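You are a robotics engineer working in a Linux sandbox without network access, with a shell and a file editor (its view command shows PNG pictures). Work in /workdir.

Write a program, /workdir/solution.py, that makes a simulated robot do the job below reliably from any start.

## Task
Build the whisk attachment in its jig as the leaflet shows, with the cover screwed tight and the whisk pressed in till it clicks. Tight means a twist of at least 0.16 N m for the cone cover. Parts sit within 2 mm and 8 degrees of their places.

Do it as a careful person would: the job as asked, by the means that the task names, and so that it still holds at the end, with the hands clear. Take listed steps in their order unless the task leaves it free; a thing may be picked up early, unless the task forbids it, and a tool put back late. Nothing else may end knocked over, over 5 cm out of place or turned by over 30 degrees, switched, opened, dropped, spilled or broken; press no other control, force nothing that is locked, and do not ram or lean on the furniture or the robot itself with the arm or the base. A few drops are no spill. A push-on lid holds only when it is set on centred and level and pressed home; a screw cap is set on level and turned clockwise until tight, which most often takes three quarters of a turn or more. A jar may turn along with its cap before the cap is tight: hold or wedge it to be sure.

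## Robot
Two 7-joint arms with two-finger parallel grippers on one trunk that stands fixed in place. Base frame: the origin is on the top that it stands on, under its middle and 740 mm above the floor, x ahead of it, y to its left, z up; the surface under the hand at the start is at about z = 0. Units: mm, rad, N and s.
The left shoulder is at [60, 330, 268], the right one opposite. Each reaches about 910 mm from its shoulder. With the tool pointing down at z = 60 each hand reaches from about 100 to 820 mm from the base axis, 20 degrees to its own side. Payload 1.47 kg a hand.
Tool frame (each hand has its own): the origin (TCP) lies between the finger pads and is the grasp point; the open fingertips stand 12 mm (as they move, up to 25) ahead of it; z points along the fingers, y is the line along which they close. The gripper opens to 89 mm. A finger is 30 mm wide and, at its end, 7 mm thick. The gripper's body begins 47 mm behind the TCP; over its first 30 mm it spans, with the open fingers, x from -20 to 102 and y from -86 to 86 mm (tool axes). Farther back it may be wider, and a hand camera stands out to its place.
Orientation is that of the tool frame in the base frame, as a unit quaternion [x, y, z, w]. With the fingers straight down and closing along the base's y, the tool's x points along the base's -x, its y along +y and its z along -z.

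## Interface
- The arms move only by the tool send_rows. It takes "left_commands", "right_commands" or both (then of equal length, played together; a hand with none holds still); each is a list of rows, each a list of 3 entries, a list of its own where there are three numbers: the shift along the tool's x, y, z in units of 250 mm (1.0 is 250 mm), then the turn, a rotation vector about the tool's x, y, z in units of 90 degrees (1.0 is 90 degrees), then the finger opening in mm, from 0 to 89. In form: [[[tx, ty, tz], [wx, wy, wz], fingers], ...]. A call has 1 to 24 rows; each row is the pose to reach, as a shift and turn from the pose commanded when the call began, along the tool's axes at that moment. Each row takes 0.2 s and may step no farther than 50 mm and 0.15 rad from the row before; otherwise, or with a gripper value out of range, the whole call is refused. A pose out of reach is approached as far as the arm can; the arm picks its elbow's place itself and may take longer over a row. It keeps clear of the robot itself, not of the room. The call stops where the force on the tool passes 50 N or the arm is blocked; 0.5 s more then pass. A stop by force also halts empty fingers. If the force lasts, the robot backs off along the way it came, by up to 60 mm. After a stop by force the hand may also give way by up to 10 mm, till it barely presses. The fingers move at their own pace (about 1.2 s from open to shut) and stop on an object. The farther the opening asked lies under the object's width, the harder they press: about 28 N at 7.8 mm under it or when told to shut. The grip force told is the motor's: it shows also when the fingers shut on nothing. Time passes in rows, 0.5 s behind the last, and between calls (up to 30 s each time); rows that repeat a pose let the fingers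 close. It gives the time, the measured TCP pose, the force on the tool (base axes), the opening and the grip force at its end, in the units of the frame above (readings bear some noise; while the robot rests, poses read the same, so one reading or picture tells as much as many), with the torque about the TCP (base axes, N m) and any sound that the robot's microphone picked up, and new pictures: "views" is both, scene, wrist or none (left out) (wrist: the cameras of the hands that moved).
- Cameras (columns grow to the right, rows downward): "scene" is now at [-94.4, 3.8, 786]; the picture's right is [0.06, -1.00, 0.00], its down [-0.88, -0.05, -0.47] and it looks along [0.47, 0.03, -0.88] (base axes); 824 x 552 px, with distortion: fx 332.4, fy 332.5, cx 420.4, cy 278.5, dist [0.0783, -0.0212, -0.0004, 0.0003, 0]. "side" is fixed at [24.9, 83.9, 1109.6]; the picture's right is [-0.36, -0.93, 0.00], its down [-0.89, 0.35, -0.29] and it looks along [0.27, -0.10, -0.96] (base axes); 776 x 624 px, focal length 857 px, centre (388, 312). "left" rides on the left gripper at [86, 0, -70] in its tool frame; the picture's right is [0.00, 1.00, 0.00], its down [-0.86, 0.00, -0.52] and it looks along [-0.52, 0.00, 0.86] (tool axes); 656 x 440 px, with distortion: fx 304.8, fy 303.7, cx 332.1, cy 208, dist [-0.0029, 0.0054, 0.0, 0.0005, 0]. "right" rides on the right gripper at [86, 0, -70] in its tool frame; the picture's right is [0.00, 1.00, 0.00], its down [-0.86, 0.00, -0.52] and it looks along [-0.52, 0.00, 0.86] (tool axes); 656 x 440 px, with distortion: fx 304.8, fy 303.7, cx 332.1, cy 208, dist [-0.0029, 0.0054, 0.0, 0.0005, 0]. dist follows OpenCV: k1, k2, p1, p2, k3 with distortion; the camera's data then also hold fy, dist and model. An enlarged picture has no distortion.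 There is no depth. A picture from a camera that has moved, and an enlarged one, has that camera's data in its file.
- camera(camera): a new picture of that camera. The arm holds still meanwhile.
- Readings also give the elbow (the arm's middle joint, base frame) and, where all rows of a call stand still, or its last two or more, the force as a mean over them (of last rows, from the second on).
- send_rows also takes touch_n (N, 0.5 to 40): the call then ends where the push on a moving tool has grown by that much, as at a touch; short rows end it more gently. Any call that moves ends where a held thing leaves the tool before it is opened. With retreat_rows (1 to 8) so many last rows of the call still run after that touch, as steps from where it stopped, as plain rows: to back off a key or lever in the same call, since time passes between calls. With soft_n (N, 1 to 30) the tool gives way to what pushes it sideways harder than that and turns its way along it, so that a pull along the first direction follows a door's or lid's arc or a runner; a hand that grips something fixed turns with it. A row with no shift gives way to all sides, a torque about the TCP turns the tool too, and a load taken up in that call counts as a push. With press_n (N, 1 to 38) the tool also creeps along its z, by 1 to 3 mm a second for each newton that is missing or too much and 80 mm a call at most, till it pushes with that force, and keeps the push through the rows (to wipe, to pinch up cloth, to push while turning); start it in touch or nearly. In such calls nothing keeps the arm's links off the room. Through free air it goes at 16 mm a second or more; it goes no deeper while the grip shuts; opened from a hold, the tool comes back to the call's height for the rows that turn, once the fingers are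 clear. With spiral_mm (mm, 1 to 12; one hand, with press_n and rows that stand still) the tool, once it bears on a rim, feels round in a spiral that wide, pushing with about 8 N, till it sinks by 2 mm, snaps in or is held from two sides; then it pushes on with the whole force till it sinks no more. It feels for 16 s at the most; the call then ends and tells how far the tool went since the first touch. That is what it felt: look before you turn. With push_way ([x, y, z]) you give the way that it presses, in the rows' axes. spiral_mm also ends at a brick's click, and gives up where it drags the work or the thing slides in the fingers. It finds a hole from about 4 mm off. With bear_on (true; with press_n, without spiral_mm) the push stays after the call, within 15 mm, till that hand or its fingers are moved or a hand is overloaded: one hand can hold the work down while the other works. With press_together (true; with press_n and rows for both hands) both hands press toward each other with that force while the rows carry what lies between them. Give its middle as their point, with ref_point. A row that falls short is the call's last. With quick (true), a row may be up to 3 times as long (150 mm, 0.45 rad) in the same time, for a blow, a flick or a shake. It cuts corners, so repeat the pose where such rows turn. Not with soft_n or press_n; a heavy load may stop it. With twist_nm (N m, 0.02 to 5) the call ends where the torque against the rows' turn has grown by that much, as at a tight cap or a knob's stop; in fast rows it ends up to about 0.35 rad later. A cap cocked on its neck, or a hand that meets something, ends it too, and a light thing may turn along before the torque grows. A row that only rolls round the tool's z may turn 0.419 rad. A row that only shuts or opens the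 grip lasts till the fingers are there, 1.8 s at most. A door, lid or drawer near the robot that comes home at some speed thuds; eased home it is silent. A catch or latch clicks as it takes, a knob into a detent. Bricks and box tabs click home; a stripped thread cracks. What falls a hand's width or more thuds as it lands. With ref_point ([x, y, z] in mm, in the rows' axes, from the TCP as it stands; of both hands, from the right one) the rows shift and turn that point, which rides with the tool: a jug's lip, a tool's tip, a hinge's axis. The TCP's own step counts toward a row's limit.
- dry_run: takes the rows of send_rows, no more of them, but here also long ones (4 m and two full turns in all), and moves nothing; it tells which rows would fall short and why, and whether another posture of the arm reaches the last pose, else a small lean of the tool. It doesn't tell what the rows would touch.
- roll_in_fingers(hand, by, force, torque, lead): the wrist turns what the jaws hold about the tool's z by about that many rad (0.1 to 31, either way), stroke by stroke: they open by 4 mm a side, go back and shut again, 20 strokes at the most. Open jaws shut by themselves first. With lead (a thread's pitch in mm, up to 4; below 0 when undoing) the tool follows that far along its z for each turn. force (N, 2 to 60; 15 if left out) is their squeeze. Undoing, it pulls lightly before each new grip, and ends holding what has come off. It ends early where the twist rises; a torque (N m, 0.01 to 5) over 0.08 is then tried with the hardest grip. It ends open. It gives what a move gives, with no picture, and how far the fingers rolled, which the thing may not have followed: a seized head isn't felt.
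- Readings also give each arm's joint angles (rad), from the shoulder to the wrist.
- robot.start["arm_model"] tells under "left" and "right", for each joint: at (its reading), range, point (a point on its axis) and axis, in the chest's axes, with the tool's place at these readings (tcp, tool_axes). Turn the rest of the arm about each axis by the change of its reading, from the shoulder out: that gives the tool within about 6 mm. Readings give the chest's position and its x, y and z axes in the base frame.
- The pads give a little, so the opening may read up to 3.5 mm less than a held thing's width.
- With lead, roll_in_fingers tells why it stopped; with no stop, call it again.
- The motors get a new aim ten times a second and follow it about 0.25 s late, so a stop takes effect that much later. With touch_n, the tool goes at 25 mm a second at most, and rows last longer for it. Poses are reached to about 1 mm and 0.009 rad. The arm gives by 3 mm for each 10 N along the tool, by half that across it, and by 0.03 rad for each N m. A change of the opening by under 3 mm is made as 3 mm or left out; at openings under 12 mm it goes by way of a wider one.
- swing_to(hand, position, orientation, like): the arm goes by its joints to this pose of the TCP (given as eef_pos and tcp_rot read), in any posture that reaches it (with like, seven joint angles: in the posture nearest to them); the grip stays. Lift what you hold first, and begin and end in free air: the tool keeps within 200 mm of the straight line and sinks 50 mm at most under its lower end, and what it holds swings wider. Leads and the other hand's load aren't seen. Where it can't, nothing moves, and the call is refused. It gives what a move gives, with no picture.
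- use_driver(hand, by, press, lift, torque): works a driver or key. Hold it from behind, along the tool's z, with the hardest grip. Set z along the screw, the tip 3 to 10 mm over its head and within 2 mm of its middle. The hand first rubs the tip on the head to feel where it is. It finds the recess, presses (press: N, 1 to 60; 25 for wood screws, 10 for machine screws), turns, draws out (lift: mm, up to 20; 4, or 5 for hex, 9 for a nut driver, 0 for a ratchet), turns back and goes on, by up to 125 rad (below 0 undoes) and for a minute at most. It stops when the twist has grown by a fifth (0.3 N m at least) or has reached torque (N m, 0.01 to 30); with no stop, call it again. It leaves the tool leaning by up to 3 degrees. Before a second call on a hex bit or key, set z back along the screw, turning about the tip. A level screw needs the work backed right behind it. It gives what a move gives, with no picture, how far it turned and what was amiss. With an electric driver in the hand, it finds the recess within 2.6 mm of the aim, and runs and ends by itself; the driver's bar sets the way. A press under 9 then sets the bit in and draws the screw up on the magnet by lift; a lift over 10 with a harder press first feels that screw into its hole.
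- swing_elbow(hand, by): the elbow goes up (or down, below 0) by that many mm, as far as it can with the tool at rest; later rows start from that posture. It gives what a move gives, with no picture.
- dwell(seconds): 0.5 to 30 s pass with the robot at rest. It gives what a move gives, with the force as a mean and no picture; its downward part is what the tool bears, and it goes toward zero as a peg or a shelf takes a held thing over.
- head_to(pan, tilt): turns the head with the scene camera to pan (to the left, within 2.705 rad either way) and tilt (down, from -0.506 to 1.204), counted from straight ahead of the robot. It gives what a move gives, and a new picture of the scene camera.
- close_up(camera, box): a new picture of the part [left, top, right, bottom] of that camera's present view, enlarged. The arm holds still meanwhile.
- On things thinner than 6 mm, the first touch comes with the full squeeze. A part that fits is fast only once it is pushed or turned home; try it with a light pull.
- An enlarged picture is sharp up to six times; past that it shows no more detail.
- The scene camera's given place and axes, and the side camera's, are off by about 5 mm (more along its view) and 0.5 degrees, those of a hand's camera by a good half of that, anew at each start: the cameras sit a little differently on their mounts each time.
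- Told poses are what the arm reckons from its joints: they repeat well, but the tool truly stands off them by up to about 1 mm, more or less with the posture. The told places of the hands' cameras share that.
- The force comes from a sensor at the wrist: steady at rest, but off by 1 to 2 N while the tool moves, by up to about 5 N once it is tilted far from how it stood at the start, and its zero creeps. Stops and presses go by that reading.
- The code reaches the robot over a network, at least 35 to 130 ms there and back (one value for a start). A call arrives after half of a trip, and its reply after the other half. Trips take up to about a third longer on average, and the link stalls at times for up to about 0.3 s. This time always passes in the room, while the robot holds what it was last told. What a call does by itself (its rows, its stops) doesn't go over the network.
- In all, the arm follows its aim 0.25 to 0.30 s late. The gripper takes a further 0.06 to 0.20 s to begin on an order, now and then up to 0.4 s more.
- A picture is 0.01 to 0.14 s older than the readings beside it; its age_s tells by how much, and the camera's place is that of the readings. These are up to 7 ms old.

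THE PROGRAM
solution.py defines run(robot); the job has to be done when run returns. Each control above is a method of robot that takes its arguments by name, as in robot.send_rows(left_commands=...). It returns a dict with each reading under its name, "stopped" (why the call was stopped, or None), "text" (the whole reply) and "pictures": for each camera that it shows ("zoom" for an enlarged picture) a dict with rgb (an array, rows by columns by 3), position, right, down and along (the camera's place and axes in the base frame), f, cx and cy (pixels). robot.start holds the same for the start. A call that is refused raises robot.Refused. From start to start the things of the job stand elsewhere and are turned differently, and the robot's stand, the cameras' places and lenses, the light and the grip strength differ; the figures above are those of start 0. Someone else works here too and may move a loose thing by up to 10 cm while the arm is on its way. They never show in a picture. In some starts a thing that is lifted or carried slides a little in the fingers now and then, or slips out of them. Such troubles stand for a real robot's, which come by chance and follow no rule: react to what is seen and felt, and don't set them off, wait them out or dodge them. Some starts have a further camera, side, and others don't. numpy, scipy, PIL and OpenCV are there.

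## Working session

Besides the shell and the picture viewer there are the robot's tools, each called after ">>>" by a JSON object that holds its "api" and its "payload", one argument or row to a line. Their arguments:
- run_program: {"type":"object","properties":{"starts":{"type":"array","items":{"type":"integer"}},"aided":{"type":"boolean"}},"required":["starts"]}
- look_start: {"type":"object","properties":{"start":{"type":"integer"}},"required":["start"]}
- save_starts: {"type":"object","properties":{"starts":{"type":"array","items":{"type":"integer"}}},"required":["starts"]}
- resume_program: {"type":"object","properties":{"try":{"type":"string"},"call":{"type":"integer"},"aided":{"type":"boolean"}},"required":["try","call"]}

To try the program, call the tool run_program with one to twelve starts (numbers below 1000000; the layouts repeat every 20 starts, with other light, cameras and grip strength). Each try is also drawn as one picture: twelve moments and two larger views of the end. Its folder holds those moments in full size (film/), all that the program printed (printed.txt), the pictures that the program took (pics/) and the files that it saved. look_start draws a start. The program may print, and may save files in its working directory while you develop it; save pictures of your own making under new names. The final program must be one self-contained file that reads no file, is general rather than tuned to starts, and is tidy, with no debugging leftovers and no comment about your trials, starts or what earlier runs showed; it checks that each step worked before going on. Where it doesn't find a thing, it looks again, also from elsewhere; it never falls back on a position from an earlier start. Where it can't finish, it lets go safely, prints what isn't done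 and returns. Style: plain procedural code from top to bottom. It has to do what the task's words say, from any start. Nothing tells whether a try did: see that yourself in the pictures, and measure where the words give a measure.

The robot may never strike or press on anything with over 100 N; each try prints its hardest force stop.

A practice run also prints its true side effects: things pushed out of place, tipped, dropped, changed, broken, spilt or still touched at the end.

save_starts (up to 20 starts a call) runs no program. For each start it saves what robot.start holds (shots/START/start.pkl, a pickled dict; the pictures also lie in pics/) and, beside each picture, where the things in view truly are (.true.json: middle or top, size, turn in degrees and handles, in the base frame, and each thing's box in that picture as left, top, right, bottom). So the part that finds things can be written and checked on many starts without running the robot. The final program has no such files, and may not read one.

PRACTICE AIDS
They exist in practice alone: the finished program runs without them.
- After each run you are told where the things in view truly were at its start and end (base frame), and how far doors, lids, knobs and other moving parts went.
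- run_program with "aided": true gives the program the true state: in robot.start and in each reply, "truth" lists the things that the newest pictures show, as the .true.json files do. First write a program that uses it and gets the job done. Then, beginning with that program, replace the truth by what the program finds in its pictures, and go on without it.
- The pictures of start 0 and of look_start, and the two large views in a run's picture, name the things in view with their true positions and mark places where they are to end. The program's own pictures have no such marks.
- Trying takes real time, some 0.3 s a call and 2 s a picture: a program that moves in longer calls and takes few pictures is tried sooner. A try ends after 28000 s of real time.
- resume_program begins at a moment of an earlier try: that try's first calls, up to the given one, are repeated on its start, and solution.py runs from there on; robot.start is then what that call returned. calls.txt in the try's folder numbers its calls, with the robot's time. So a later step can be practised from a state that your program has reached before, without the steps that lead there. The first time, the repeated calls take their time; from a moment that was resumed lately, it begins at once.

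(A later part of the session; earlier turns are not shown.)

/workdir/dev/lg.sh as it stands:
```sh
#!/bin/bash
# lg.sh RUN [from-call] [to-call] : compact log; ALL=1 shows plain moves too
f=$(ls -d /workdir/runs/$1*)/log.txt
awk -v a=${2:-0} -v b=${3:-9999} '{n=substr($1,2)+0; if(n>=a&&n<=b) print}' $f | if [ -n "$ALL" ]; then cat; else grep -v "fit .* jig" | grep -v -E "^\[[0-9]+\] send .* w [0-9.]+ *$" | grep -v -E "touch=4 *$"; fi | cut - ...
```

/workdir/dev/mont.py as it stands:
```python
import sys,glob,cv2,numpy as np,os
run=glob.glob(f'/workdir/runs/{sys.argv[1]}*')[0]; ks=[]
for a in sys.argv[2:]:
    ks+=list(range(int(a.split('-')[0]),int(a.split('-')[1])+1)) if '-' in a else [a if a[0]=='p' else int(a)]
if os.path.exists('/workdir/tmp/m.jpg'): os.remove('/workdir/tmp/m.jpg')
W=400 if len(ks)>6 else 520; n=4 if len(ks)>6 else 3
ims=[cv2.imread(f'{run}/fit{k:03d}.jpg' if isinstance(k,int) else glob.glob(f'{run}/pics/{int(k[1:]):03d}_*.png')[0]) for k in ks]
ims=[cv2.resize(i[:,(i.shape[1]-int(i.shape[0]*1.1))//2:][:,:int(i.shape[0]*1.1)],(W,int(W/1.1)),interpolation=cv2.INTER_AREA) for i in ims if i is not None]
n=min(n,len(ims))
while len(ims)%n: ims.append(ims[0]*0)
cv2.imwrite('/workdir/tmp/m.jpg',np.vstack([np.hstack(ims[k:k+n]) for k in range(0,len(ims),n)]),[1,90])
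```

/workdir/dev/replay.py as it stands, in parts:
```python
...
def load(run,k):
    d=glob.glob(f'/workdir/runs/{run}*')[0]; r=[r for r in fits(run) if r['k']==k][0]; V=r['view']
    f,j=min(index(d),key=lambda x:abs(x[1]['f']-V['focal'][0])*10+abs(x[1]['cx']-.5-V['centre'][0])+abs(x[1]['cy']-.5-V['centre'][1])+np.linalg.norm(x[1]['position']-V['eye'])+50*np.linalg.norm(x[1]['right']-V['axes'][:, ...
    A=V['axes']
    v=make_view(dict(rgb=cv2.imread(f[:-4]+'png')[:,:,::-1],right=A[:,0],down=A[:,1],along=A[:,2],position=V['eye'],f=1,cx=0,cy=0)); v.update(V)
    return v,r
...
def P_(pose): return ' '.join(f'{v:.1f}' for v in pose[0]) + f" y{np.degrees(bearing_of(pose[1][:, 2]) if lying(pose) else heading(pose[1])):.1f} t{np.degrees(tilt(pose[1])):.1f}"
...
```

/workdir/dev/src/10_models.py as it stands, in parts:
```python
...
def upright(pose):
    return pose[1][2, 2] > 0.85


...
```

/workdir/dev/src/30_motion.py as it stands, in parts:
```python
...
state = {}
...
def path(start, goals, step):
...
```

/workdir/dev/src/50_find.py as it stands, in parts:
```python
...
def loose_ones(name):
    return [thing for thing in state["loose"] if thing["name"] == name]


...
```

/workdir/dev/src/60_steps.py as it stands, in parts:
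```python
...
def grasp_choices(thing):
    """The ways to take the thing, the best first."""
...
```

View /workdir/tmp/m.jpg

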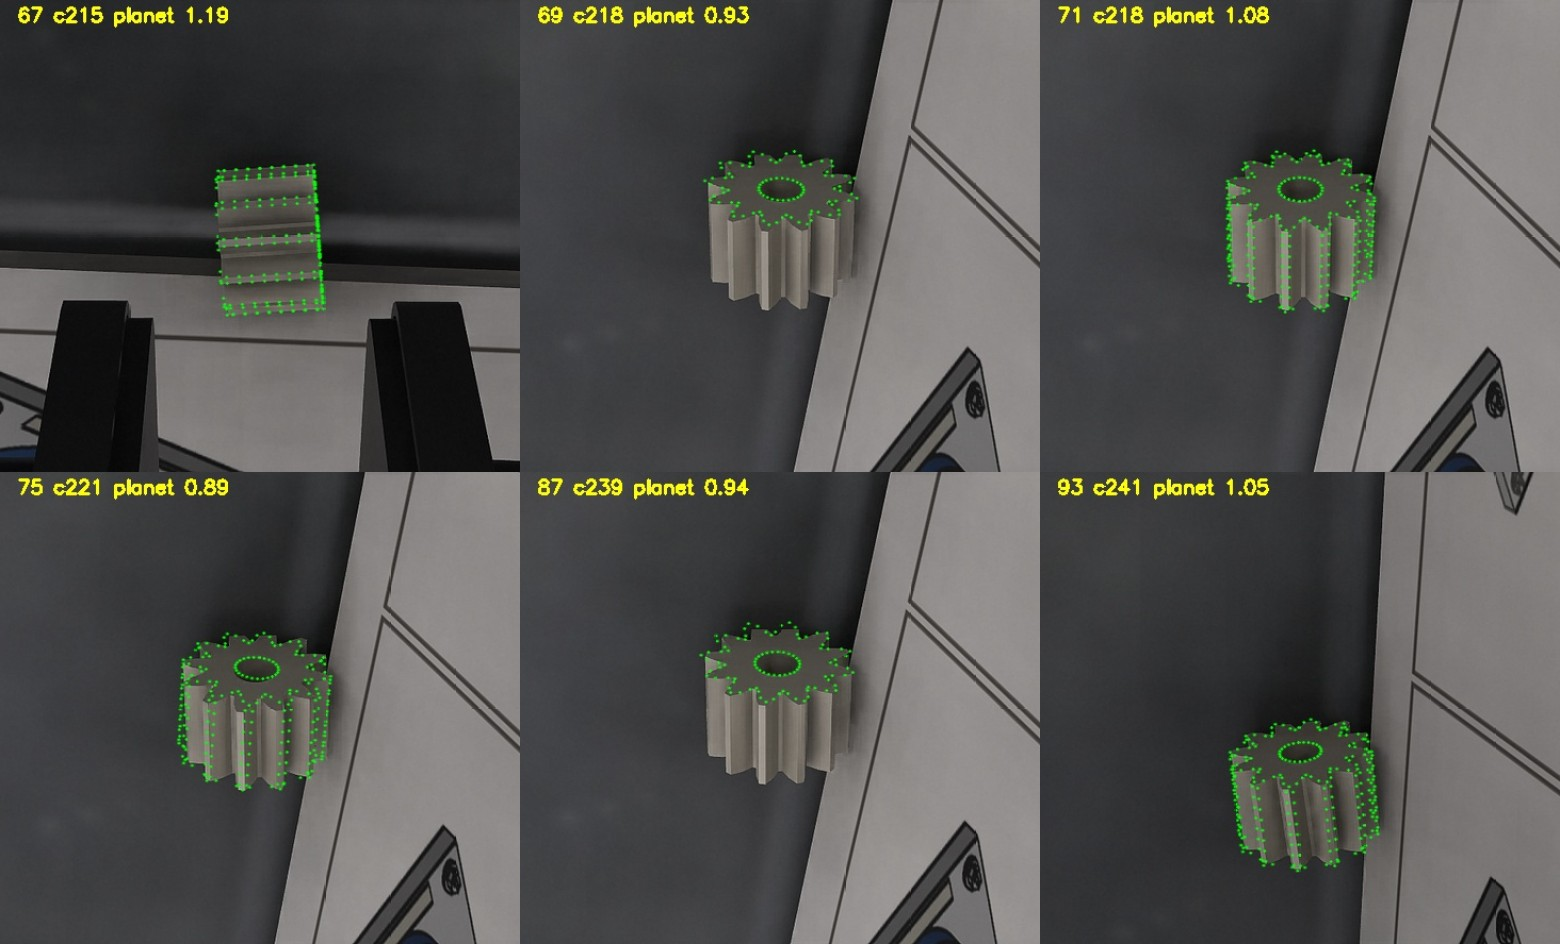

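```bash
cd /workdir; export OMP_NUM_THREADS=1; ls runs/047_start212/state_* runs/047_start203/state_* | tr '\n' ' '; cat > tmp/g.py <<'E'
import sys; sys.path.insert(0,'dev')
exec(open('dev/replay.py').read())
def show(run,call,name,n=12,key=None):
    state.clear(); state.update(pickle.load(open(glob.glob(f'runs/{run}*')[0]+f'/state_{call}.pkl','rb')))
    t=min(loose_ones(name),key=lambda t:upright(t['pose'])); print(P_(t['pose']))
    ch=grasp_choices(t)
    for c in (sorted(ch,key=key) if key else ch)[:n]:
        h=c['hold']; print(c['hand'],f"cost {c['cost']:.0f} gap {c['gap']:.1f} h{h['height']} turn {h['turn']:.1f} lean {h['lean']} yaw {np.degrees(c['pose'][3]):.0f} open {c['opening']:.0f}",c['pose'][:3].round(1))
    return t
if __name__=='__main__':
    show('047_start212',221,'planet'); print(); show('047_start212',221,'planet',8,lambda c:-c['gap'])
    f=state['furniture']; print(f[(np.abs(f[:,1]+100)<12)&(f[:,0]>500)&(f[:,0]<570)].round(1))
E
python tmp/g.py; grep -n -E ">>|TROUBLE|DROPPED" runs/047_start203/log.txt | cut -c1-200 | tail -32
```

```text
runs/047_start203/state_103.pkl runs/047_start203/state_134.pkl runs/047_start203/state_149.pkl runs/047_start203/state_172.pkl runs/047_start203/state_198.pkl runs/047_start203/state_221.pkl runs/047_start203/state_244.pkl runs/047_start203/state_45.pkl runs/047_start203/state_66.pkl runs/047_start212/state_122.pkl runs/047_start212/state_138.pkl runs/047_start212/state_154.pkl runs/047_start212/state_161.pkl runs/047_start212/state_189.pkl runs/047_start212/state_199.pkl runs/047_start212/state_221.pkl runs/047_start212/state_241.pkl runs/047_start212/state_264.pkl runs/047_start212/state_287.pkl runs/047_start212/state_41.pkl runs/047_start212/state_70.pkl runs/047_start212/state_86.pkl runs/047_start212/state_95.pkl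 528.8 -94.5 7.3 y-82.0 t90.1
right cost 681 gap -8.5 h5 turn 0.0 lean -0.15 yaw -262 open 29 [ 531.3 -112.2   28.5]
left cost 683 gap -8.5 h5 turn 0.0 lean -0.15 yaw 98 open 29 [ 531.3 -112.2   28.5]
right cost 691 gap -8.3 h5 turn 0.0 lean -0.15 yaw -262 open 22 [ 531.3 -112.2   28.5]
left cost 692 gap -8.3 h5 turn 0.0 lean -0.15 yaw 98 open 22 [ 531.3 -112.2   28.5]
right cost 702 gap -8.6 h5 turn 0.0 lean 0 yaw -262 open 29 [ 530.9 -109.4   27.4]
left cost 704 gap -8.6 h5 turn 0.0 lean 0 yaw 98 open 29 [ 530.9 -109.4   27.4]
right cost 710 gap -8.2 h5 turn 0.0 lean 0 yaw -262 open 22 [ 530.9 -109.4   27.4]
left cost 712 gap -8.2 h5 turn 0.0 lean 0 yaw 98 open 22 [ 530.9 -109.4   27.4]
right cost 792 gap -8.6 h5 turn 0.0 lean 0.4 yaw -262 open 29 [ 529.7 -100.8   30.4]
left cost 793 gap -8.6 h5 turn 0.0 lean 0.4 yaw 98 open 29 [ 529.7 -100.8   30.4]
right cost 800 gap -8.1 h5 turn 0.0 lean 0.4 yaw -262 open 22 [ 529.7 -100.8   30.4]
left cost 802 gap -8.1 h5 turn 0.0 lean 0.4 yaw 98 open 22 [ 529.7 -100.8   30.4]

528.8 -94.5 7.3 y-82.0 t90.1
left cost 919 gap -1.2 h5.125 turn 1.6 lean -0.15 yaw 8 open 17 [ 516.8 -101.4   28.5]
right cost 911 gap -1.2 h5.125 turn 1.6 lean -0.15 yaw 8 open 17 [ 516.8 -101.4   28.5]
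right cost 902 gap -1.5 h5.125 turn 1.6 lean -0.15 yaw 8 open 24 [ 516.8 -101.4   28.5]
left cost 910 gap -1.5 h5.125 turn 1.6 lean -0.15 yaw 8 open 24 [ 516.8 -101.4   28.5]
right cost 934 gap -1.9 h5.125 turn 1.6 lean 0 yaw 8 open 17 [ 519.6 -101.    27.3]
left cost 942 gap -1.9 h5.125 turn 1.6 lean 0 yaw 8 open 17 [ 519.6 -101.    27.3]
right cost 925 gap -2.2 h5.125 turn 1.6 lean 0 yaw 8 open 24 [ 519.6 -101.    27.3]
left cost 933 gap -2.2 h5.125 turn 1.6 lean 0 yaw 8 open 24 [ 519.6 -101.    27.3]
[[ 544.7 -110.     9.    16. ]
 [ 544.9  -98.2    9.    16. ]
 [ 556.7 -110.2    9.    40. ]
 [ 556.9  -98.4    9.    40. ]
 [ 568.7 -110.4    9.    64. ]
 [ 568.9  -98.7    9.    64. ]]
1:[0] >> survey
37:[31] >> take whisk
50:[41] >> put_down left
53:[45] DROPPED whisk row 9 of 22 [375.9, 194.5, 100.2] w 0.0 None
55:[45] TROUBLE the whisk slipped out of the fingers
57:[45] >> survey
65:[57] >> take cup
82:[66] TROUBLE the cup isn't where it was seen
84:[66] >> survey
93:[79] >> take cup
114:[99] >> put_down left
117:[103] DROPPED cup row 2 of 22 [201.4, 123.6, 91.6] w 0.0 None
119:[103] TROUBLE the cup slipped out of the fingers
121:[103] >> survey
130:[116] >> take cup
138:[123] >> line_up right 0
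153:[134] >> take whisk
172:[149] TROUBLE the fingers have no room at the whisk
174:[149] >> survey
183:[162] >> take whisk
197:[172] TROUBLE the fingers have no room at the whisk
199:[172] >> survey
208:[185] >> take whisk
225:[198] TROUBLE the fingers have no room at the whisk
227:[198] >> survey
236:[211] >> take whisk
250:[221] TROUBLE the fingers have no room at the whisk
252:[221] >> survey
261:[234] >> take whisk
275:[244] TROUBLE the fingers have no room at the whisk
```

```bash
cd /workdir; export OMP_NUM_THREADS=1; ALL=1 W=250 dev/lg.sh 047_start203 45 79 | sed 's/ q .* g / g /' | cut -c1-300;  ALL=1 W=250 dev/lg.sh 047_start203 134 172 | sed 's/ q .* g / g /'; cat > tmp/g2.py <<'E'
exec(open('tmp/g.py').read().split("if __name__")[0])
for c in (134,149,172):
    show('047_start203',c,'whisk',8); print()
for t in state['loose']: print(t['name'],P_(t['pose']))
print(state['jig'])
E
python tmp/g2.py
```

```text
[45] DROPPED whisk row 9 of 22 [375.9, 194.5, 100.2] w 0.0 None
[45] send l 104.5 375.9 194.5 100.2 y155.9 l-0.1 F -0.2 -0.2 0.1 T -0.01 g 21.4 w 0.0  
[45] TROUBLE the whisk slipped out of the fingers
[45] MARK trouble
[45] >> survey
[46] send l 109.5 328.6 459.7 321.0 y74.7 l0.1 F 0.1 -0.2 0.2 T -0.01 g 21.7 w 0.0  
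[47] swin l 111.7 329.7 460.0 320.0 y74.5 l0.1 F -0.2 -0.2 0.1 T 0.0 g 21.6 w 0.0  
[48] swin r 113.6 330.3 -459.8 319.7 y-74.7 l-0.1 F -0.6 -0.2 -0.1 T 0.0 g 0.1 w 88.8  
[49] head r 114.7 329.9 -459.8 320.1 y-74.7 l-0.2 F -0.7 -0.3 0.0 T 0.0 g 0.0 w 88.8 pan=0.0 tilt=1.09 
[56] swin l 119.6 330.5 459.3 319.4 y74.6 l0.0 F 0.1 0.2 -0.5 T -0.01 g 21.6 w 0.0  
[57] swin r 121.9 330.4 -460.2 320.0 y-74.2 l0.1 F -0.3 -0.4 -0.3 T 0.0 g 0.1 w 88.8  
[57] NOTED 45s whisk 233 202 T83; spindle 257 152; cup 152 205; ring gear 291 232; cover 101 53; planet 202 40; planet 216 -173; planet 337 116; bearing 138 -260; carrier 272 -146; sun pinion 190 -11; seal 376 292; spacer 380 -16; bush 353 197 T49 MI
[57] >> take cup
[58] dry right : row 16, 17, 18 (row 16: the arm would meet the other arm; short by 19.0 mm and 0.017 rad; NP; it does with the tool turned by [-0.192, 0.192, 0.0] rad about the base axes)
[59] dry right : row 16, 17, 18 (row 16: the arm would meet the other arm; short by 25.0 mm and 0.052 rad; NP; it does with the tool turned by [0.035, 0.262, 0.0] rad about the base axes)
[60] dry right : row 16, 17, 18 (row 16: the arm would meet the other arm; short by 24.0 mm and 0.035 rad; NP; it does with the tool turned by [-0.087, 0.244, 0.0] rad about the base axes)
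[61] dry right : row 16, 17, 18 (row 16: the arm would meet the other arm; short by 32.0 mm and 0.017 rad; NP; it does with the tool turned by [0.087, 0.244, 0.0] rad about the base axes)
[62] dry right : row 16, 17, 18 (row 16: the arm would meet the other arm; short by 17.0 mm and 0.035 rad; NP; it does with the tool turned by [0.262, 0.0, 0.0] rad about the base axes)
[63] dry every row is in reach
[64] send l 157.8 158.6 195.5 104.4 y92.7 l-19.3 F 0.1 0.1 -0.9 T 0.0 g 0.1 w 65.5  
[65] send l 159.6 152.8 204.9 72.6 y90.6 l-23.0 F 0.6 -0.1 -0.7 T 0.04 g 0.2 w 65.5  
[66]   srch 19 cup 144.0 226.3 -0.0 y90.0 t0.0 s -0.15
[66]   srch 20 cup 139.2 218.6 17.3 y-152.6 t31.6 s 0.04
[66]   srch 21 cup 165.1 221.6 26.9 y-112.6 t54.5 s -0.11
[66]   srch 22 cup 143.5 221.7 24.0 y0.0 t180.0 s -0.15
[66]   srch 23 cup 146.4 163.7 33.7 y63.8 t94.6 s -0.05
[66]   fit 24 cup 139.3 219.9 16.6 y-156.9 t28.9 s 0.21
[66]   fit 25 cup 139.8 220.8 15.6 y-160.5 t30.5 s 0.26
[66]   fit 26 cup 137.8 226.7 -0.1 y70.3 t0.6 s 0.08
[66] TROUBLE the cup isn't where it was seen
[66] MARK trouble
[66] >> survey
[67] send l 169.0 336.4 435.4 307.3 y76.7 l0.2 F -0.3 -0.4 0.0 T 0.0 g 0.1 w 65.5  
[68] send l 170.1 330.2 459.8 320.2 y74.5 l-0.3 F -0.1 -0.5 -0.3 T 0.01 g 0.1 w 65.5  
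[69] swin l 172.1 330.4 460.1 319.6 y74.7 l0.1 F -0.2 -0.3 0.3 T 0.0 g 0.0 w 65.5  
[70] swin r 174.3 330.3 -460.5 320.1 y-74.5 l-0.2 F -0.6 -0.1 0.0 T 0.0 g 0.0 w 88.8  
[71] head r 175.5 330.1 -460.4 320.3 y-74.5 l-0.2 F -0.6 0.0 0.1 T 0.0 g 0.1 w 88.8 pan=0.0 tilt=1.09 
[78] swin l 180.3 330.4 460.3 319.9 y74.3 l0.0 F -0.2 -0.3 0.0 T 0.0 g 0.0 w 65.5  
[79] swin r 182.6 330.1 -460.0 320.3 y-74.3 l-0.1 F -0.6 -0.1 -0.2 T 0.01 g 0.0 w 88.8  
[79] NOTED 46s whisk 233 202 T83; cup 77 160; spindle 257 152; ring gear 291 232; cover 101 53; planet 202 40; planet 216 -173; planet 337 116; bearing 138 -260; carrier 272 -146; seal 376 292; sun pinion 190 -11; spacer 380 -16; bush 353 197 T49 MIS
[79] >> take cup
[134]   fit 32 cup 281.0 -0.2 9.0 y89.7 t0.2 s 0.83
[134]   fit 33 cup 281.0 -0.2 9.0 y89.7 t0.2 s 0.83
[134] MARK 1 fitted
[134] >> take whisk
[135] dry right : row 17, 18 (row 17: the arm would meet the other arm; short by 35.0 mm and 0.017 rad; NP; it does with the tool turned by [0.227, -0.052, 0.105] rad about the base axes)
[136] send r 330.0 329.0 -460.8 319.7 y-74.5 l0.2 F -0.5 -0.1 0.1 T -0.01 g 0.0 w 61.2  
[137] dry every row is in reach
[138] send l 335.3 270.7 203.2 106.6 y162.2 l-0.2 F -0.4 0.1 -0.1 T 0.01 g 0.0 w 20.8  
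[139] send l 336.8 262.2 195.0 97.2 y166.4 l0.3 F -0.2 0.2 0.0 T 0.0 g 0.1 w 20.8  
[140]   srchw 232.5 204.6 5.5 y-13.5 t82.6 1.21
[140]   fit 34 whisk 232.8 205.1 5.4 y-13.9 t82.7 s 0.66
[141] dry every row is in reach
[142] send l 339.5 261.6 198.3 95.4 y166.3 l-0.2 F -0.1 0.2 0.1 T 0.01 g 0.0 w 20.8  
[143]   srchw 228.9 202.1 5.5 y-11.6 t82.6 1.12
[143]   fit 35 whisk 229.3 203.1 5.8 y-12.3 t83.0 s 0.5
[144] send l 345.5 333.4 446.9 310.2 y78.4 l0.3 F -0.1 0.1 0.4 T 0.0 g 0.0 w 20.8  
[145] send l 346.6 329.8 459.9 319.7 y74.6 l-0.2 F -0.1 0.1 0.2 T -0.01 g 0.0 w 20.8  
[146] dry every row is in reach
[147] send l 351.8 276.6 203.0 112.6 y-10.0 l36.6 F 0.0 -0.1 -0.5 T 0.0 g 0.0 w 20.8  
[148] send l 353.3 263.0 196.6 100.3 y-12.2 l40.1 F 0.4 0.0 -0.7 T 0.02 g 0.1 w 20.8  
[149]   srchw 232.4 206.3 5.5 y-14.5 t82.6 1.18
[149]   fit 36 whisk 232.5 205.2 4.9 y-13.8 t82.6 s 0.69
[149] TROUBLE the fingers have no room at the whisk
[149] MARK trouble
[149] >> survey
[150] send l 359.1 338.4 450.4 309.4 y68.7 l0.2 F -0.5 0.3 0.1 T 0.0 g 0.0 w 20.8  
[151] send l 360.2 330.3 460.1 319.5 y74.6 l-0.2 F -0.6 -0.1 0.3 T 0.0 g 0.0 w 20.8  
[152] swin l 362.4 330.5 459.7 319.6 y74.3 l0.1 F -0.6 -0.3 0.2 T 0.0 g 0.1 w 20.8  
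[153] swin r 364.7 329.9 -460.1 319.5 y-74.7 l-0.0 F -0.4 -0.4 0.3 T 0.0 g 0.1 w 61.2  
[154] head r 365.8 329.7 -460.2 319.9 y-74.6 l-0.0 F -0.5 0.2 0.3 T 0.0 g 0.1 w 61.2 pan=0.0 tilt=1.09 
[161] swin l 370.7 330.0 459.6 319.5 y74.6 l-0.2 F -0.4 -0.1 0.2 T 0.0 g 0.0 w 20.8  
[162] swin r 373.0 330.1 -460.5 319.6 y-74.3 l-0.1 F -1.0 0.1 0.0 T -0.01 g 0.0 w 61.2  
[162] NOTED 39s whisk 233 202 T83; spindle 257 152; ring gear 291 232; cover 101 53; planet 202 40; planet 216 -173; planet 337 116; bearing 138 -260; carrier 272 -146; seal 376 292; sun pinion 190 -11; spacer 380 -16; bush 353 197 T50 MISSING []
[162] >> take whisk
[163] dry every row is in reach
[164] send l 408.3 270.2 204.4 105.9 y162.4 l0.1 F -0.9 -0.1 0.4 T 0.01 g 0.1 w 20.8  
[165] send l 409.7 262.5 195.0 96.9 y166.1 l0.1 F -0.5 -0.1 0.0 T 0.01 g 0.0 w 20.8  
[166]   srchw 232.5 204.6 5.5 y-13.5 t82.6 1.18
[166]   fit 37 whisk 232.8 205.1 5.2 y-13.9 t82.6 s 0.66
[167] dry every row is in reach
[168] send l 412.5 261.7 198.1 95.8 y166.1 l0.2 F -0.6 0.0 0.0 T 0.01 g 0.0 w 20.8  
[169]   srchw 232.6 203.9 5.5 y-13.0 t82.6 1.15
[169]   fit 38 whisk 232.8 204.1 5.2 y-13.2 t82.2 s 0.62
[170] dry every row is in reach
[171] send l 415.2 262.0 197.5 97.6 y166.7 l-0.2 F -0.6 -0.2 0.1 T 0.01 g 0.1 w 20.8  
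[172]   srchw 233.2 205.9 5.5 y-14.9 t82.6 1.18
[172]   fit 39 whisk 232.9 205.5 5.3 y-14.7 t82.6 s 0.68
[172] TROUBLE the fingers have no room at the whisk
[172] MARK trouble
[172] >> survey
233.2 202.1 5.5 y-13.5 t82.6
right cost 207 gap 1.8 h26 turn 0.0 lean 0.4 yaw -194 open 21 [254.9 196.9  30.4]
left cost 605 gap -3.9 h26 turn 0.0 lean 0 yaw 166 open 21 [262.1 195.1  27.2]
left cost 608 gap -7.3 h26 turn 0.0 lean 0 yaw 166 open 28 [262.1 195.1  27.2]
right cost 635 gap -3.9 h26 turn 0.0 lean 0 yaw -194 open 21 [262.1 195.1  27.2]
right cost 638 gap -7.3 h26 turn 0.0 lean 0 yaw -194 open 28 [262.1 195.1  27.2]
left cost 646 gap -4.3 h36 turn 0.0 lean 0 yaw 166 open 21 [271.8 192.8  28.4]
left cost 650 gap -7.8 h36 turn 0.0 lean 0 yaw 166 open 28 [271.8 192.8  28.4]
left cost 665 gap -3.9 h26 turn 0.0 lean -0.2 yaw 166 open 21 [265.6 194.3  29. ]

232.5 205.2 4.9 y-13.8 t82.6
left cost 613 gap -6.1 h26 turn 0.0 lean 0 yaw 166 open 21 [261.4 198.1  26.6]
left cost 616 gap -9.3 h26 turn 0.0 lean 0 yaw 166 open 28 [261.4 198.1  26.6]
right cost 644 gap -6.1 h26 turn 0.0 lean 0 yaw -194 open 21 [261.4 198.1  26.6]
right cost 647 gap -9.3 h26 turn 0.0 lean 0 yaw -194 open 28 [261.4 198.1  26.6]
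left cost 656 gap -6.7 h36 turn 0.0 lean 0 yaw 166 open 21 [271.  195.8  27.9]
left cost 660 gap -10.1 h36 turn 0.0 lean 0 yaw 166 open 28 [271.  195.8  27.9]
left cost 674 gap -6.2 h26 turn 0.0 lean -0.2 yaw 166 open 21 [264.9 197.3  29. ]
left cost 677 gap -9.4 h26 turn 0.0 lean -0.2 yaw 166 open 28 [264.9 197.3  29. ]

232.9 205.5 5.3 y-14.7 t82.6
left cost 613 gap -6.0 h26 turn 0.0 lean 0 yaw 165 open 21 [261.8 198.   27. ]
left cost 616 gap -9.4 h26 turn 0.0 lean 0 yaw 165 open 28 [261.8 198.   27. ]
right cost 644 gap -6.0 h26 turn 0.0 lean 0 yaw -195 open 21 [261.8 198.   27. ]
right cost 647 gap -9.4 h26 turn 0.0 lean 0 yaw -195 open 28 [261.8 198.   27. ]
left cost 655 gap -6.5 h36 turn 0.0 lean 0 yaw 165 open 21 [271.3 195.4  28.2]
left cost 659 gap -10.0 h36 turn 0.0 lean 0 yaw 165 open 28 [271.3 195.4  28.2]
left cost 673 gap -6.1 h26 turn 0.0 lean -0.2 yaw 165 open 21 [265.2 197.1  29. ]
left cost 677 gap -9.4 h26 turn 0.0 lean -0.2 yaw 165 open 28 [265.2 197.1  29. ]

whisk 232.9 205.5 5.3 y-14.7 t82.6
spindle 256.8 152.2 -0.1 y84.7 t0.0
ring gear 291.1 231.8 -0.0 y1.3 t0.0
cover 100.6 52.9 -0.1 y0.0 t0.1
planet 201.5 40.3 -0.0 y6.3 t0.0
planet 216.2 -172.7 -0.0 y16.1 t0.0
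planet 336.7 116.4 -0.0 y11.3 t0.0
bearing 138.0 -260.1 -0.0 y0.0 t0.0
carrier 272.3 -146.4 -0.1 y55.6 t0.0
seal 376.1 291.8 -0.0 y0.0 t0.0
sun pinion 189.6 -11.4 -0.0 y-1.0 t0.0
spacer 380.3 -15.8 -0.0 y0.0 t0.0
bush 353.3 197.3 7.6 y107.7 t49.9
(array([ 2.81125662e+02, -2.39089302e-01,  8.00000000e+00]), array([[ 0.99999401,  0.00346264,  0.        ],
       [-0.00346264,  0.99999401,  0.        ],
       [ 0.        ,  0.        ,  1.        ]]))
```

```bash
cd /workdir; grep -n -E ">>|TROUBLE|DROPPED" runs/047_start217/log.txt | cut -c1-200; ALL=1 W=250 dev/lg.sh 047_start217 38 125 | sed 's/ q .* g / g /' | grep -v -E "swin|head r" | cut -c1-200
```

```text
1:[0] >> survey
37:[31] >> take whisk
44:[36] >> put_down right
47:[40] DROPPED whisk row 10 of 22 [284.7, 2.3, 66.3] w 0.0 None
49:[40] TROUBLE the whisk slipped out of the fingers
51:[40] >> survey
59:[52] >> take whisk
66:[57] >> put_down right
76:[65] >> take cup
96:[74] >> put_down left
99:[78] DROPPED cup row 9 of 22 [290.4, 201.2, 115.6] w 0.0 None
101:[78] TROUBLE the cup slipped out of the fingers
103:[78] >> survey
111:[90] >> take cup
128:[96] >> put_down left
138:[104] >> take cup
154:[108] TROUBLE the cup isn't where it was seen
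156:[108] >> survey
164:[120] >> take cup
178:[129] TROUBLE the fingers didn't shut on the cup
180:[129] >> survey
188:[141] >> take cup
202:[150] TROUBLE the fingers didn't shut on the cup
[38] dry every row is in reach
[40] DROPPED whisk row 10 of 22 [284.7, 2.3, 66.3] w 0.0 None
[40] send r 102.2 284.7 2.3 66.3 y-94.5 l0.3 F 0.1 -0.2 -0.1 T 0.01 g 20.5 w 0.0  
[40] TROUBLE the whisk slipped out of the fingers
[40] MARK trouble
[40] >> survey
[42] send r 108.1 330.0 -459.6 320.2 y-74.5 l0.1 F 0.0 0.2 0.0 T 0.0 g 20.1 w 0.0  
[52] NOTED 20s whisk 281 -47 T91; cup 119 220; cover 258 185; carrier 148 -115; spindle 204 -364; ring gear 367 117; bearing 367 -7; bush 69 -114; seal 363 272; spacer 267 84; planet 295 -164; planet 
[52] >> take whisk
[53] send r 147.8 289.3 -18.9 93.6 y-108.3 l0.0 F 0.0 0.3 0.1 T 0.01 g 0.0 w 28.0  
[54]   srchw 280.5 -45.4 23.5 y71.5 t90.9 1.29
[54]   fit 18 whisk 280.9 -45.4 23.7 y71.7 t91.0 s 0.72
[55] send r 149.6 290.0 -16.8 75.5 y-108.3 l0.0 F 0.0 0.1 0.1 T 0.01 g 0.0 w 28.0  
[56] send r 151.7 290.6 -17.8 42.8 y-108.3 l0.0 F 0.5 -0.3 0.3 T 0.01 g 0.1 w 28.0 touch=4 
[57] send r 153.4 290.5 -17.1 42.5 y-108.2 l0.0 F -0.1 0.1 0.3 T 0.01 g 27.9 w 14.0  
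[57] >> put_down right
[58] send r 154.8 290.4 -17.4 60.6 y-108.2 l-0.2 F -0.1 0.0 -0.3 T 0.0 g 27.9 w 14.0  
[59] dry every row is in reach
[60] send r 160.3 185.9 61.6 47.8 y-26.7 l8.3 F 0.2 0.4 -0.5 T 0.01 g 27.8 w 14.0  
[61] send r 161.4 185.8 62.7 47.8 y-26.2 l8.2 F 0.0 0.1 -0.4 T 0.01 g 28.3 w 14.0  
[62] send r 164.1 186.0 61.9 28.7 y-26.4 l7.8 F 0.0 0.3 -0.3 T 0.01 g 27.7 w 14.0 touch=3 stopped in row 10 (right hand): TOUCH
[63] send r 165.3 186.1 61.9 28.7 y-26.4 l7.8 F 0.0 0.3 0.2 T 0.01 g 0.0 w 18.5  
[64] send r 166.4 186.1 61.5 36.6 y-26.4 l7.8 F 0.0 0.3 0.2 T 0.01 g 0.0 w 18.5  
[65] send r 167.5 186.0 61.5 36.5 y-26.4 l7.9 F 0.0 0.2 0.0 T 0.0 g 0.1 w 23.5  
[65] MARK 0 fitted
[65] >> take cup
[66] send r 173.1 327.9 -461.8 318.0 y-74.6 l0.4 F 0.0 0.0 -0.2 T 0.0 g 0.0 w 23.5  
[67] send r 173.9 329.9 -459.7 320.3 y-74.6 l-0.1 F -0.1 0.0 -0.1 T 0.0 g 0.0 w 23.5  
[68] dry every row is in reach
[69] send l 179.2 202.4 182.5 104.6 y144.9 l-4.9 F 0.0 -0.3 0.0 T -0.01 g 0.1 w 66.8  
[70] send l 182.0 118.7 220.9 72.8 y136.5 l-22.9 F 0.2 -0.1 0.1 T 0.01 g 0.1 w 66.8  
[71]   srch 19 cup 116.9 220.0 0.5 y23.2 t0.1 s 0.89
[71]   srch 20 cup 117.1 217.3 3.1 y0.8 t6.3 s 0.65
[71]   srch 21 cup 144.9 207.0 25.5 y159.8 t51.0 s 0.35
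[71]   srch 22 cup 120.9 214.2 24.1 y3.0 t180.0 s 0.57
[71]   srch 23 cup 132.6 192.9 33.1 y116.2 t90.0 s 0.38
[71]   fit 24 cup 120.6 214.3 23.4 y-50.3 t177.9 s 0.41
[71]   fit 25 cup 120.6 214.3 23.5 y-52.3 t177.8 s 0.42
[71]   fit 26 cup 116.0 220.7 -0.2 y0.2 t2.3 s 0.55
[71]   fit 27 cup 115.9 220.9 -0.3 y0.1 t2.3 s 0.56
[71]   fit 28 cup 116.9 220.1 0.5 y23.2 t0.3 s 0.71
[71]   fit 29 cup 116.9 220.1 0.6 y23.1 t0.3 s 0.71
[72] send l 189.9 116.8 219.8 52.8 y136.5 l-23.1 F 0.0 0.0 0.3 T 0.0 g 0.1 w 66.8  
[73] send l 191.2 116.5 220.6 40.0 y136.5 l-22.9 F 0.3 -0.4 0.3 T 0.0 g 0.0 w 66.8 touch=4 
[74] send l 193.4 117.8 219.5 42.5 y136.5 l-22.6 F 1.8 0.7 6.8 T 0.01 g 27.2 w 52.5  
[74] >> put_down left
[75] send l 194.3 116.5 220.9 45.1 y136.5 l-22.7 F 0.0 0.1 -0.6 T 0.01 g 27.7 w 52.5  
[76] dry every row is in reach
[78] DROPPED cup row 9 of 22 [290.4, 201.2, 115.6] w 0.0 None
[78] send l 199.6 290.4 201.2 115.6 y116.1 l0.3 F 0.1 -0.1 -0.3 T -0.01 g 18.0 w 0.0  
[78] TROUBLE the cup slipped out of the fingers
[78] MARK trouble
[78] >> survey
[79] send l 203.5 331.0 458.7 321.0 y74.5 l-0.2 F -0.1 -0.5 0.0 T 0.0 g 18.5 w 0.0  
[90] NOTED 63s whisk 210 47 T83; cover 258 185; spindle 204 -364; carrier 148 -115; bearing 367 -7; bush 69 -114; seal 363 272; spacer 267 84; planet 295 -164; planet 187 -308; ring gear 375 114; plan
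[90] >> take cup
[91] dry every row is in reach
[92] send l 253.1 309.6 116.5 70.3 y33.7 l-25.7 F 0.0 0.1 -0.4 T -0.01 g 0.0 w 71.5  
[93]   srch 30 cup 323.3 124.8 0.0 y120.0 t0.0 s -0.01
[93]   srch 31 cup 306.2 112.8 8.2 y71.8 t14.4 s 0.1
[93]   srch 32 cup 307.6 115.5 22.5 y-137.5 t43.0 s -0.11
[93]   srch 33 cup 319.4 124.0 24.4 y-45.9 t179.8 s 0.69
[93]   srch 34 cup 301.7 103.2 33.0 y60.0 t90.0 s -0.04
[93]   fit 35 cup 305.2 113.6 8.7 y72.9 t14.7 s 0.22
[93]   fit 36 cup 303.9 113.2 9.4 y73.4 t14.0 s 0.23
[93]   fit 37 cup 319.7 124.1 24.1 y-56.3 t179.1 s 0.66
[93]   fit 38 cup 319.7 124.1 24.1 y-55.2 t179.1 s 0.66
[93]   fit 39 cup 319.7 124.1 24.0 y118.3 t179.1 s 0.67
[93]   fit 40 cup 319.8 124.1 24.0 y118.9 t179.1 s 0.67
[94] send l 258.8 308.6 116.7 52.4 y33.8 l-25.8 F 0.4 0.0 0.2 T 0.01 g 0.0 w 71.5  
[95] send l 260.7 308.1 116.7 27.2 y33.8 l-25.9 F 0.1 -0.1 0.1 T 0.0 g 0.1 w 71.5 touch=4 
[96] send l 262.2 307.9 116.2 27.7 y33.7 l-25.9 F -1.3 0.9 5.0 T 0.01 g 27.2 w 60.8  
[96] >> put_down left
[97] send l 263.6 308.2 116.8 50.3 y33.6 l-25.8 F 0.0 0.0 -0.8 T 0.01 g 26.3 w 60.8  
[98] dry every row is in reach
[99] send l 269.1 334.8 354.0 61.0 y94.9 l57.2 F -0.4 -0.6 0.3 T 0.04 g 24.9 w 60.0  
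[100] send l 270.8 333.2 379.0 60.7 y104.1 l68.4 F 0.0 -0.5 0.1 T 0.02 g 25.0 w 60.0  
[101] send l 273.2 334.1 378.3 43.3 y104.0 l68.4 F -0.1 -0.5 0.2 T 0.04 g 24.6 w 59.5 touch=3 stopped in row 9 (left hand): TOUCH
[102] send l 274.5 333.7 379.2 43.1 y104.1 l68.9 F -0.1 -0.6 0.5 T 0.03 g 0.1 w 63.5  
[103] send l 275.4 333.8 378.4 51.3 y104.1 l68.8 F -0.1 -0.6 0.7 T 0.03 g 0.1 w 63.5  
[104] send l 276.4 334.0 378.2 51.2 y104.0 l68.7 F -0.1 -0.7 0.7 T 0.03 g 0.0 w 68.5  
[104] MARK 0 fitted
[104] >> take cup
[105] dry every row is in reach
[106] send l 281.8 370.7 316.1 109.3 y112.7 l-4.7 F 0.1 0.0 0.1 T 0.0 g 0.1 w 71.5  
[107] send l 283.6 339.7 354.1 113.2 y103.9 l-25.6 F 0.0 -0.2 -0.2 T 0.01 g 0.1 w 71.5  
[108]   srch 41 cup 336.8 346.2 0.0 y30.0 t0.0 s 0.0
[108]   srch 42 cup 346.8 353.1 16.7 y-84.7 t30.4 s -0.04
[108]   srch 43 cup 348.3 351.4 24.4 y87.4 t47.6 s 0.14
[108]   srch 44 cup 336.4 347.1 24.0 y0.0 t180.0 s -0.07
[108]   srch 45 cup 333.3 348.7 33.6 y13.1 t93.4 s 0.05
[108]   fit 46 cup 336.5 346.3 -1.6 y29.4 t0.9 s 0.16
[108]   fit 47 cup 336.4 346.5 -1.9 y28.9 t0.8 s 0.16
[108]   fit 48 cup 333.3 349.9 32.2 y12.6 t94.5 s 0.27
[108]   fit 49 cup 333.2 350.3 31.7 y12.2 t94.1 s 0.25
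[108]   fit 50 cup 347.8 352.0 23.8 y87.5 t47.4 s 0.18
[108]   fit 51 cup 347.2 352.6 23.2 y89.5 t47.2 s 0.18
[108]   fit 52 cup 341.5 390.2 33.4 y-74.4 t90.7 s 0.09
[108] TROUBLE the cup isn't where it was seen
[108] MARK trouble
[108] >> survey
[109] send l 291.7 330.4 459.5 320.0 y74.4 l-0.2 F 0.1 0.0 0.0 T 0.0 g 0.1 w 71.5  
[120] NOTED 63s whisk 210 47 T83; cover 258 185; spindle 204 -364; carrier 148 -115; ring gear 375 114; bearing 367 -7; bush 69 -114; seal 364 272; spacer 267 84; planet 295 -164; planet 187 -308; pla
[120] >> take cup
[121] dry every row is in reach
[122] send l 339.5 347.0 311.1 70.4 y88.4 l-26.2 F -0.3 0.3 -0.1 T -0.01 g 0.1 w 71.5  
[123]   srch 53 cup 345.2 327.1 0.1 y30.1 t0.0 s 0.27
[123]   srch 54 cup 348.8 318.1 5.6 y-179.1 t9.8 s 0.28
[123]   srch 55 cup 353.4 298.3 23.4 y82.5 t45.3 s 0.13
[123]   srch 56 cup 345.6 323.8 24.1 y18.1 t179.7 s 0.96
[123]   srch 57 cup 351.9 296.0 32.8 y111.8 t86.6 s 0.15
[124] send l 345.0 345.0 309.9 51.4 y89.0 l-25.7 F -0.1 0.2 0.1 T 0.0 g 0.1 w 71.5  
[125] send l 346.7 345.2 310.2 27.4 y88.9 l-25.7 F -0.5 0.1 0.2 T -0.03 g 0.1 w 71.5 touch=4 
```

```bash
cd /workdir; ALL=1 W=250 dev/lg.sh 047_start217 125 150 | sed 's/ q .* g / g /' | grep -v -E "swin|head r" | cut -c1-200; python dev/mont.py 047_start217 29 33 40 52 56 61
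```

```text
[125] send l 346.7 345.2 310.2 27.4 y88.9 l-25.7 F -0.5 0.1 0.2 T -0.03 g 0.1 w 71.5 touch=4 
[126] send l 348.3 345.5 310.1 27.8 y89.0 l-25.7 F -0.8 0.3 0.9 T -0.01 g 27.8 w 66.0  
[127] send l 349.6 345.5 310.1 27.8 y89.0 l-25.7 F -0.4 0.2 0.1 T -0.02 g 0.1 w 70.8  
[128] send l 350.4 345.8 310.4 35.7 y89.0 l-25.7 F 0.0 0.5 -0.2 T 0.01 g 0.0 w 70.8  
[129] send l 351.5 345.8 310.4 35.6 y89.0 l-25.7 F -0.3 0.1 0.1 T -0.01 g 0.0 w 75.5  
[129] TROUBLE the fingers didn't shut on the cup
[129] MARK trouble
[129] >> survey
[130] send l 356.2 329.3 461.4 320.0 y74.3 l0.4 F -0.1 0.2 0.3 T -0.01 g 0.1 w 75.5  
[141] NOTED 60s whisk 210 47 T83; cover 258 185; spindle 204 -364; carrier 148 -115; ring gear 375 114; bearing 367 -7; bush 69 -114; seal 364 272; spacer 267 84; planet 295 -164; planet 187 -308; pla
[141] >> take cup
[142] dry every row is in reach
[143] send l 403.9 348.1 309.3 70.6 y88.8 l-25.8 F -0.2 0.6 0.0 T 0.0 g 0.1 w 71.5  
[144]   srch 58 cup 346.2 327.3 0.0 y60.3 t0.0 s 0.24
[144]   srch 59 cup 348.9 315.6 15.7 y108.4 t28.1 s 0.28
[144]   srch 60 cup 353.5 298.1 23.5 y82.6 t45.3 s 0.08
[144]   srch 61 cup 345.6 323.5 24.1 y14.1 t179.8 s 0.96
[144]   srch 62 cup 343.3 310.5 34.2 y-85.4 t98.0 s 0.14
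[145] send l 409.1 345.3 310.6 52.2 y88.8 l-25.8 F -0.3 0.4 0.1 T 0.0 g 0.1 w 71.5  
[146] send l 411.0 344.6 309.8 26.4 y88.8 l-25.8 F -0.1 0.5 0.0 T 0.01 g 0.0 w 71.5 touch=4 
[147] send l 412.7 345.4 309.7 27.2 y88.9 l-25.8 F -0.4 0.7 0.1 T 0.01 g 26.7 w 66.0  
[148] send l 414.0 345.5 309.7 27.1 y88.9 l-25.8 F -0.5 0.6 -0.3 T -0.03 g 0.1 w 70.8  
[149] send l 414.9 344.8 310.1 34.9 y88.8 l-25.9 F -0.4 0.2 -0.4 T -0.02 g 0.1 w 70.8  
[150] send l 415.9 344.8 310.0 34.8 y88.9 l-25.8 F -0.4 0.3 -0.3 T -0.02 g 0.0 w 75.5  
[150] TROUBLE the fingers didn't shut on the cup
[150] MARK trouble
```

View /workdir/tmp/m.jpg

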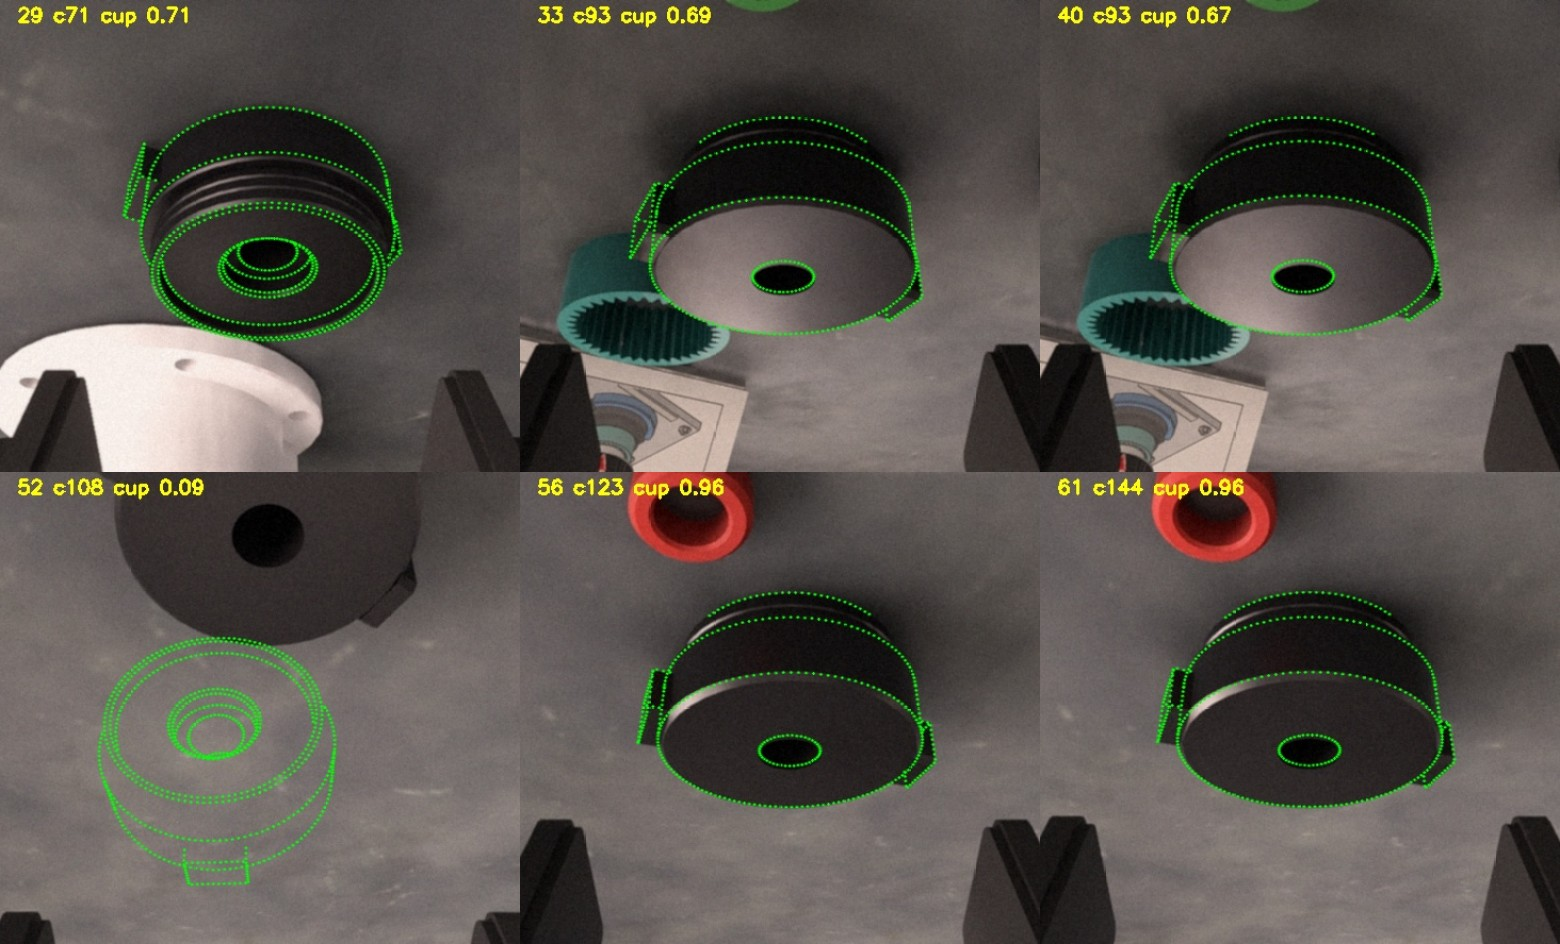

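```bash
cd /workdir; for s in 202 209 208 213 200; do echo == $s; grep -E "TROUBLE|DROPPED" runs/047_start$s/log.txt | cut -c1-150; done
```

```text
== 202
[90] DROPPED carrier row 0 of 5 [378.3, 0.5, 77.8] w 0.0 None
[90] TROUBLE the carrier slipped out of the fingers
[211] DROPPED spindle row 5 of 13 [367.7, -48.2, 110.0] w 0.0 None
[211] TROUBLE the spindle slipped out of the fingers
[324] DROPPED seal row 15 of 20 [259.2, 124.1, 44.5] w 18.5 None
[330] TROUBLE the seal isn't where it was seen
[375] DROPPED whisk row 10 of 22 [359.5, -223.0, 49.6] w 0.0 None
[375] TROUBLE the whisk slipped out of the fingers
[377] TROUBLE stopped in row 3 (right hand): the held thing left the tool; the commanded pose is now the measured one
== 209
[42] DROPPED cup row 3 of 19 [222.0, 36.3, 102.4] w 0.0 None
[42] TROUBLE the cup slipped out of the fingers
[172] DROPPED ring gear row 7 of 15 [388.5, -158.6, 94.6] w 0.0 None
[172] TROUBLE the ring gear slipped out of the fingers
[238] DROPPED spacer row 7 of 12 [432.5, -183.2, 127.6] w 0.0 None
[238] TROUBLE the spacer slipped out of the fingers
[298] DROPPED bearing row 1 of 8 [447.9, -199.8, 104.0] w 0.0 None
[298] TROUBLE the bearing slipped out of the fingers
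[331] DROPPED cover row 6 of 15 [391.8, -123.2, 130.2] w 0.0 None
[331] TROUBLE the cover slipped out of the fingers
[407] DROPPED seal row 0 of 5 [409.4, -155.3, 119.1] w 19.2 None
[415] TROUBLE the seal isn't in its place
[471] DROPPED whisk row 16 of 22 [371.8, -334.5, 55.1] w 0.0 None
[471] TROUBLE the whisk slipped out of the fingers
[473] TROUBLE stopped in row 3 (right hand): the held thing left the tool; the commanded pose is now the measured one
== 208
[42] DROPPED cup row 6 of 17 [290.6, 40.7, 65.8] w 0.0 None
[42] TROUBLE the cup slipped out of the fingers
[137] DROPPED carrier row 3 of 21 [332.5, 346.3, 39.5] w 4.0 None
[137] TROUBLE the carrier slid in the fingers
[225] DROPPED ring gear row 7 of 14 [403.7, 58.6, 94.5] w 0.0 None
[225] TROUBLE the ring gear slipped out of the fingers
[293] DROPPED spacer row 7 of 16 [440.1, -40.5, 60.3] w 0.0 None
[293] TROUBLE the spacer slipped out of the fingers
[423] DROPPED whisk row 0 of 22 [422.5, -244.8, 63.4] w 23.2 None
[423] TROUBLE the whisk slid in the fingers
[424] TROUBLE the whisk slid in the fingers
[425] TROUBLE the whisk slipped out of the fingers
== 213
[101] DROPPED carrier row 3 of 12 [329.8, 10.6, 86.4] w 0.0 None
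[101] TROUBLE the carrier slipped out of the fingers
[204] DROPPED spindle row 1 of 16 [429.9, -247.0, 78.4] w 14.4 None
[206] TROUBLE the spindle isn't to be seen in the fingers
[261] TROUBLE the spindle doesn't go in
[339] DROPPED bearing row 0 of 20 [125.6, -95.4, 44.6] w 0.0 None
[339] TROUBLE the bearing slipped out of the fingers
[429] DROPPED seal row 2 of 9 [381.7, -25.5, 126.7] w 19.2 None
[431] TROUBLE the seal isn't to be seen in the fingers
== 200
[71] DROPPED sun pinion row 2 of 11 [382.0, -147.8, 65.2] w 0.0 None
[71] TROUBLE the sun pinion slipped out of the fingers
[107] DROPPED carrier row 2 of 10 [397.6, 14.6, 72.2] w 0.0 None
[107] TROUBLE the carrier slipped out of the fingers
[220] DROPPED spacer row 5 of 10 [407.6, -68.9, 127.6] w 0.0 None
[220] TROUBLE the spacer slipped out of the fingers
[234] TROUBLE the spacer isn't where it was seen
[268] DROPPED bearing row 7 of 12 [409.2, -70.1, 125.7] w 0.0 None
[268] TROUBLE the bearing slipped out of the fingers
[341] DROPPED seal row 6 of 17 [411.3, 77.8, 40.5] w 19.3 None
[343] TROUBLE the seal isn't to be seen in the fingers
```

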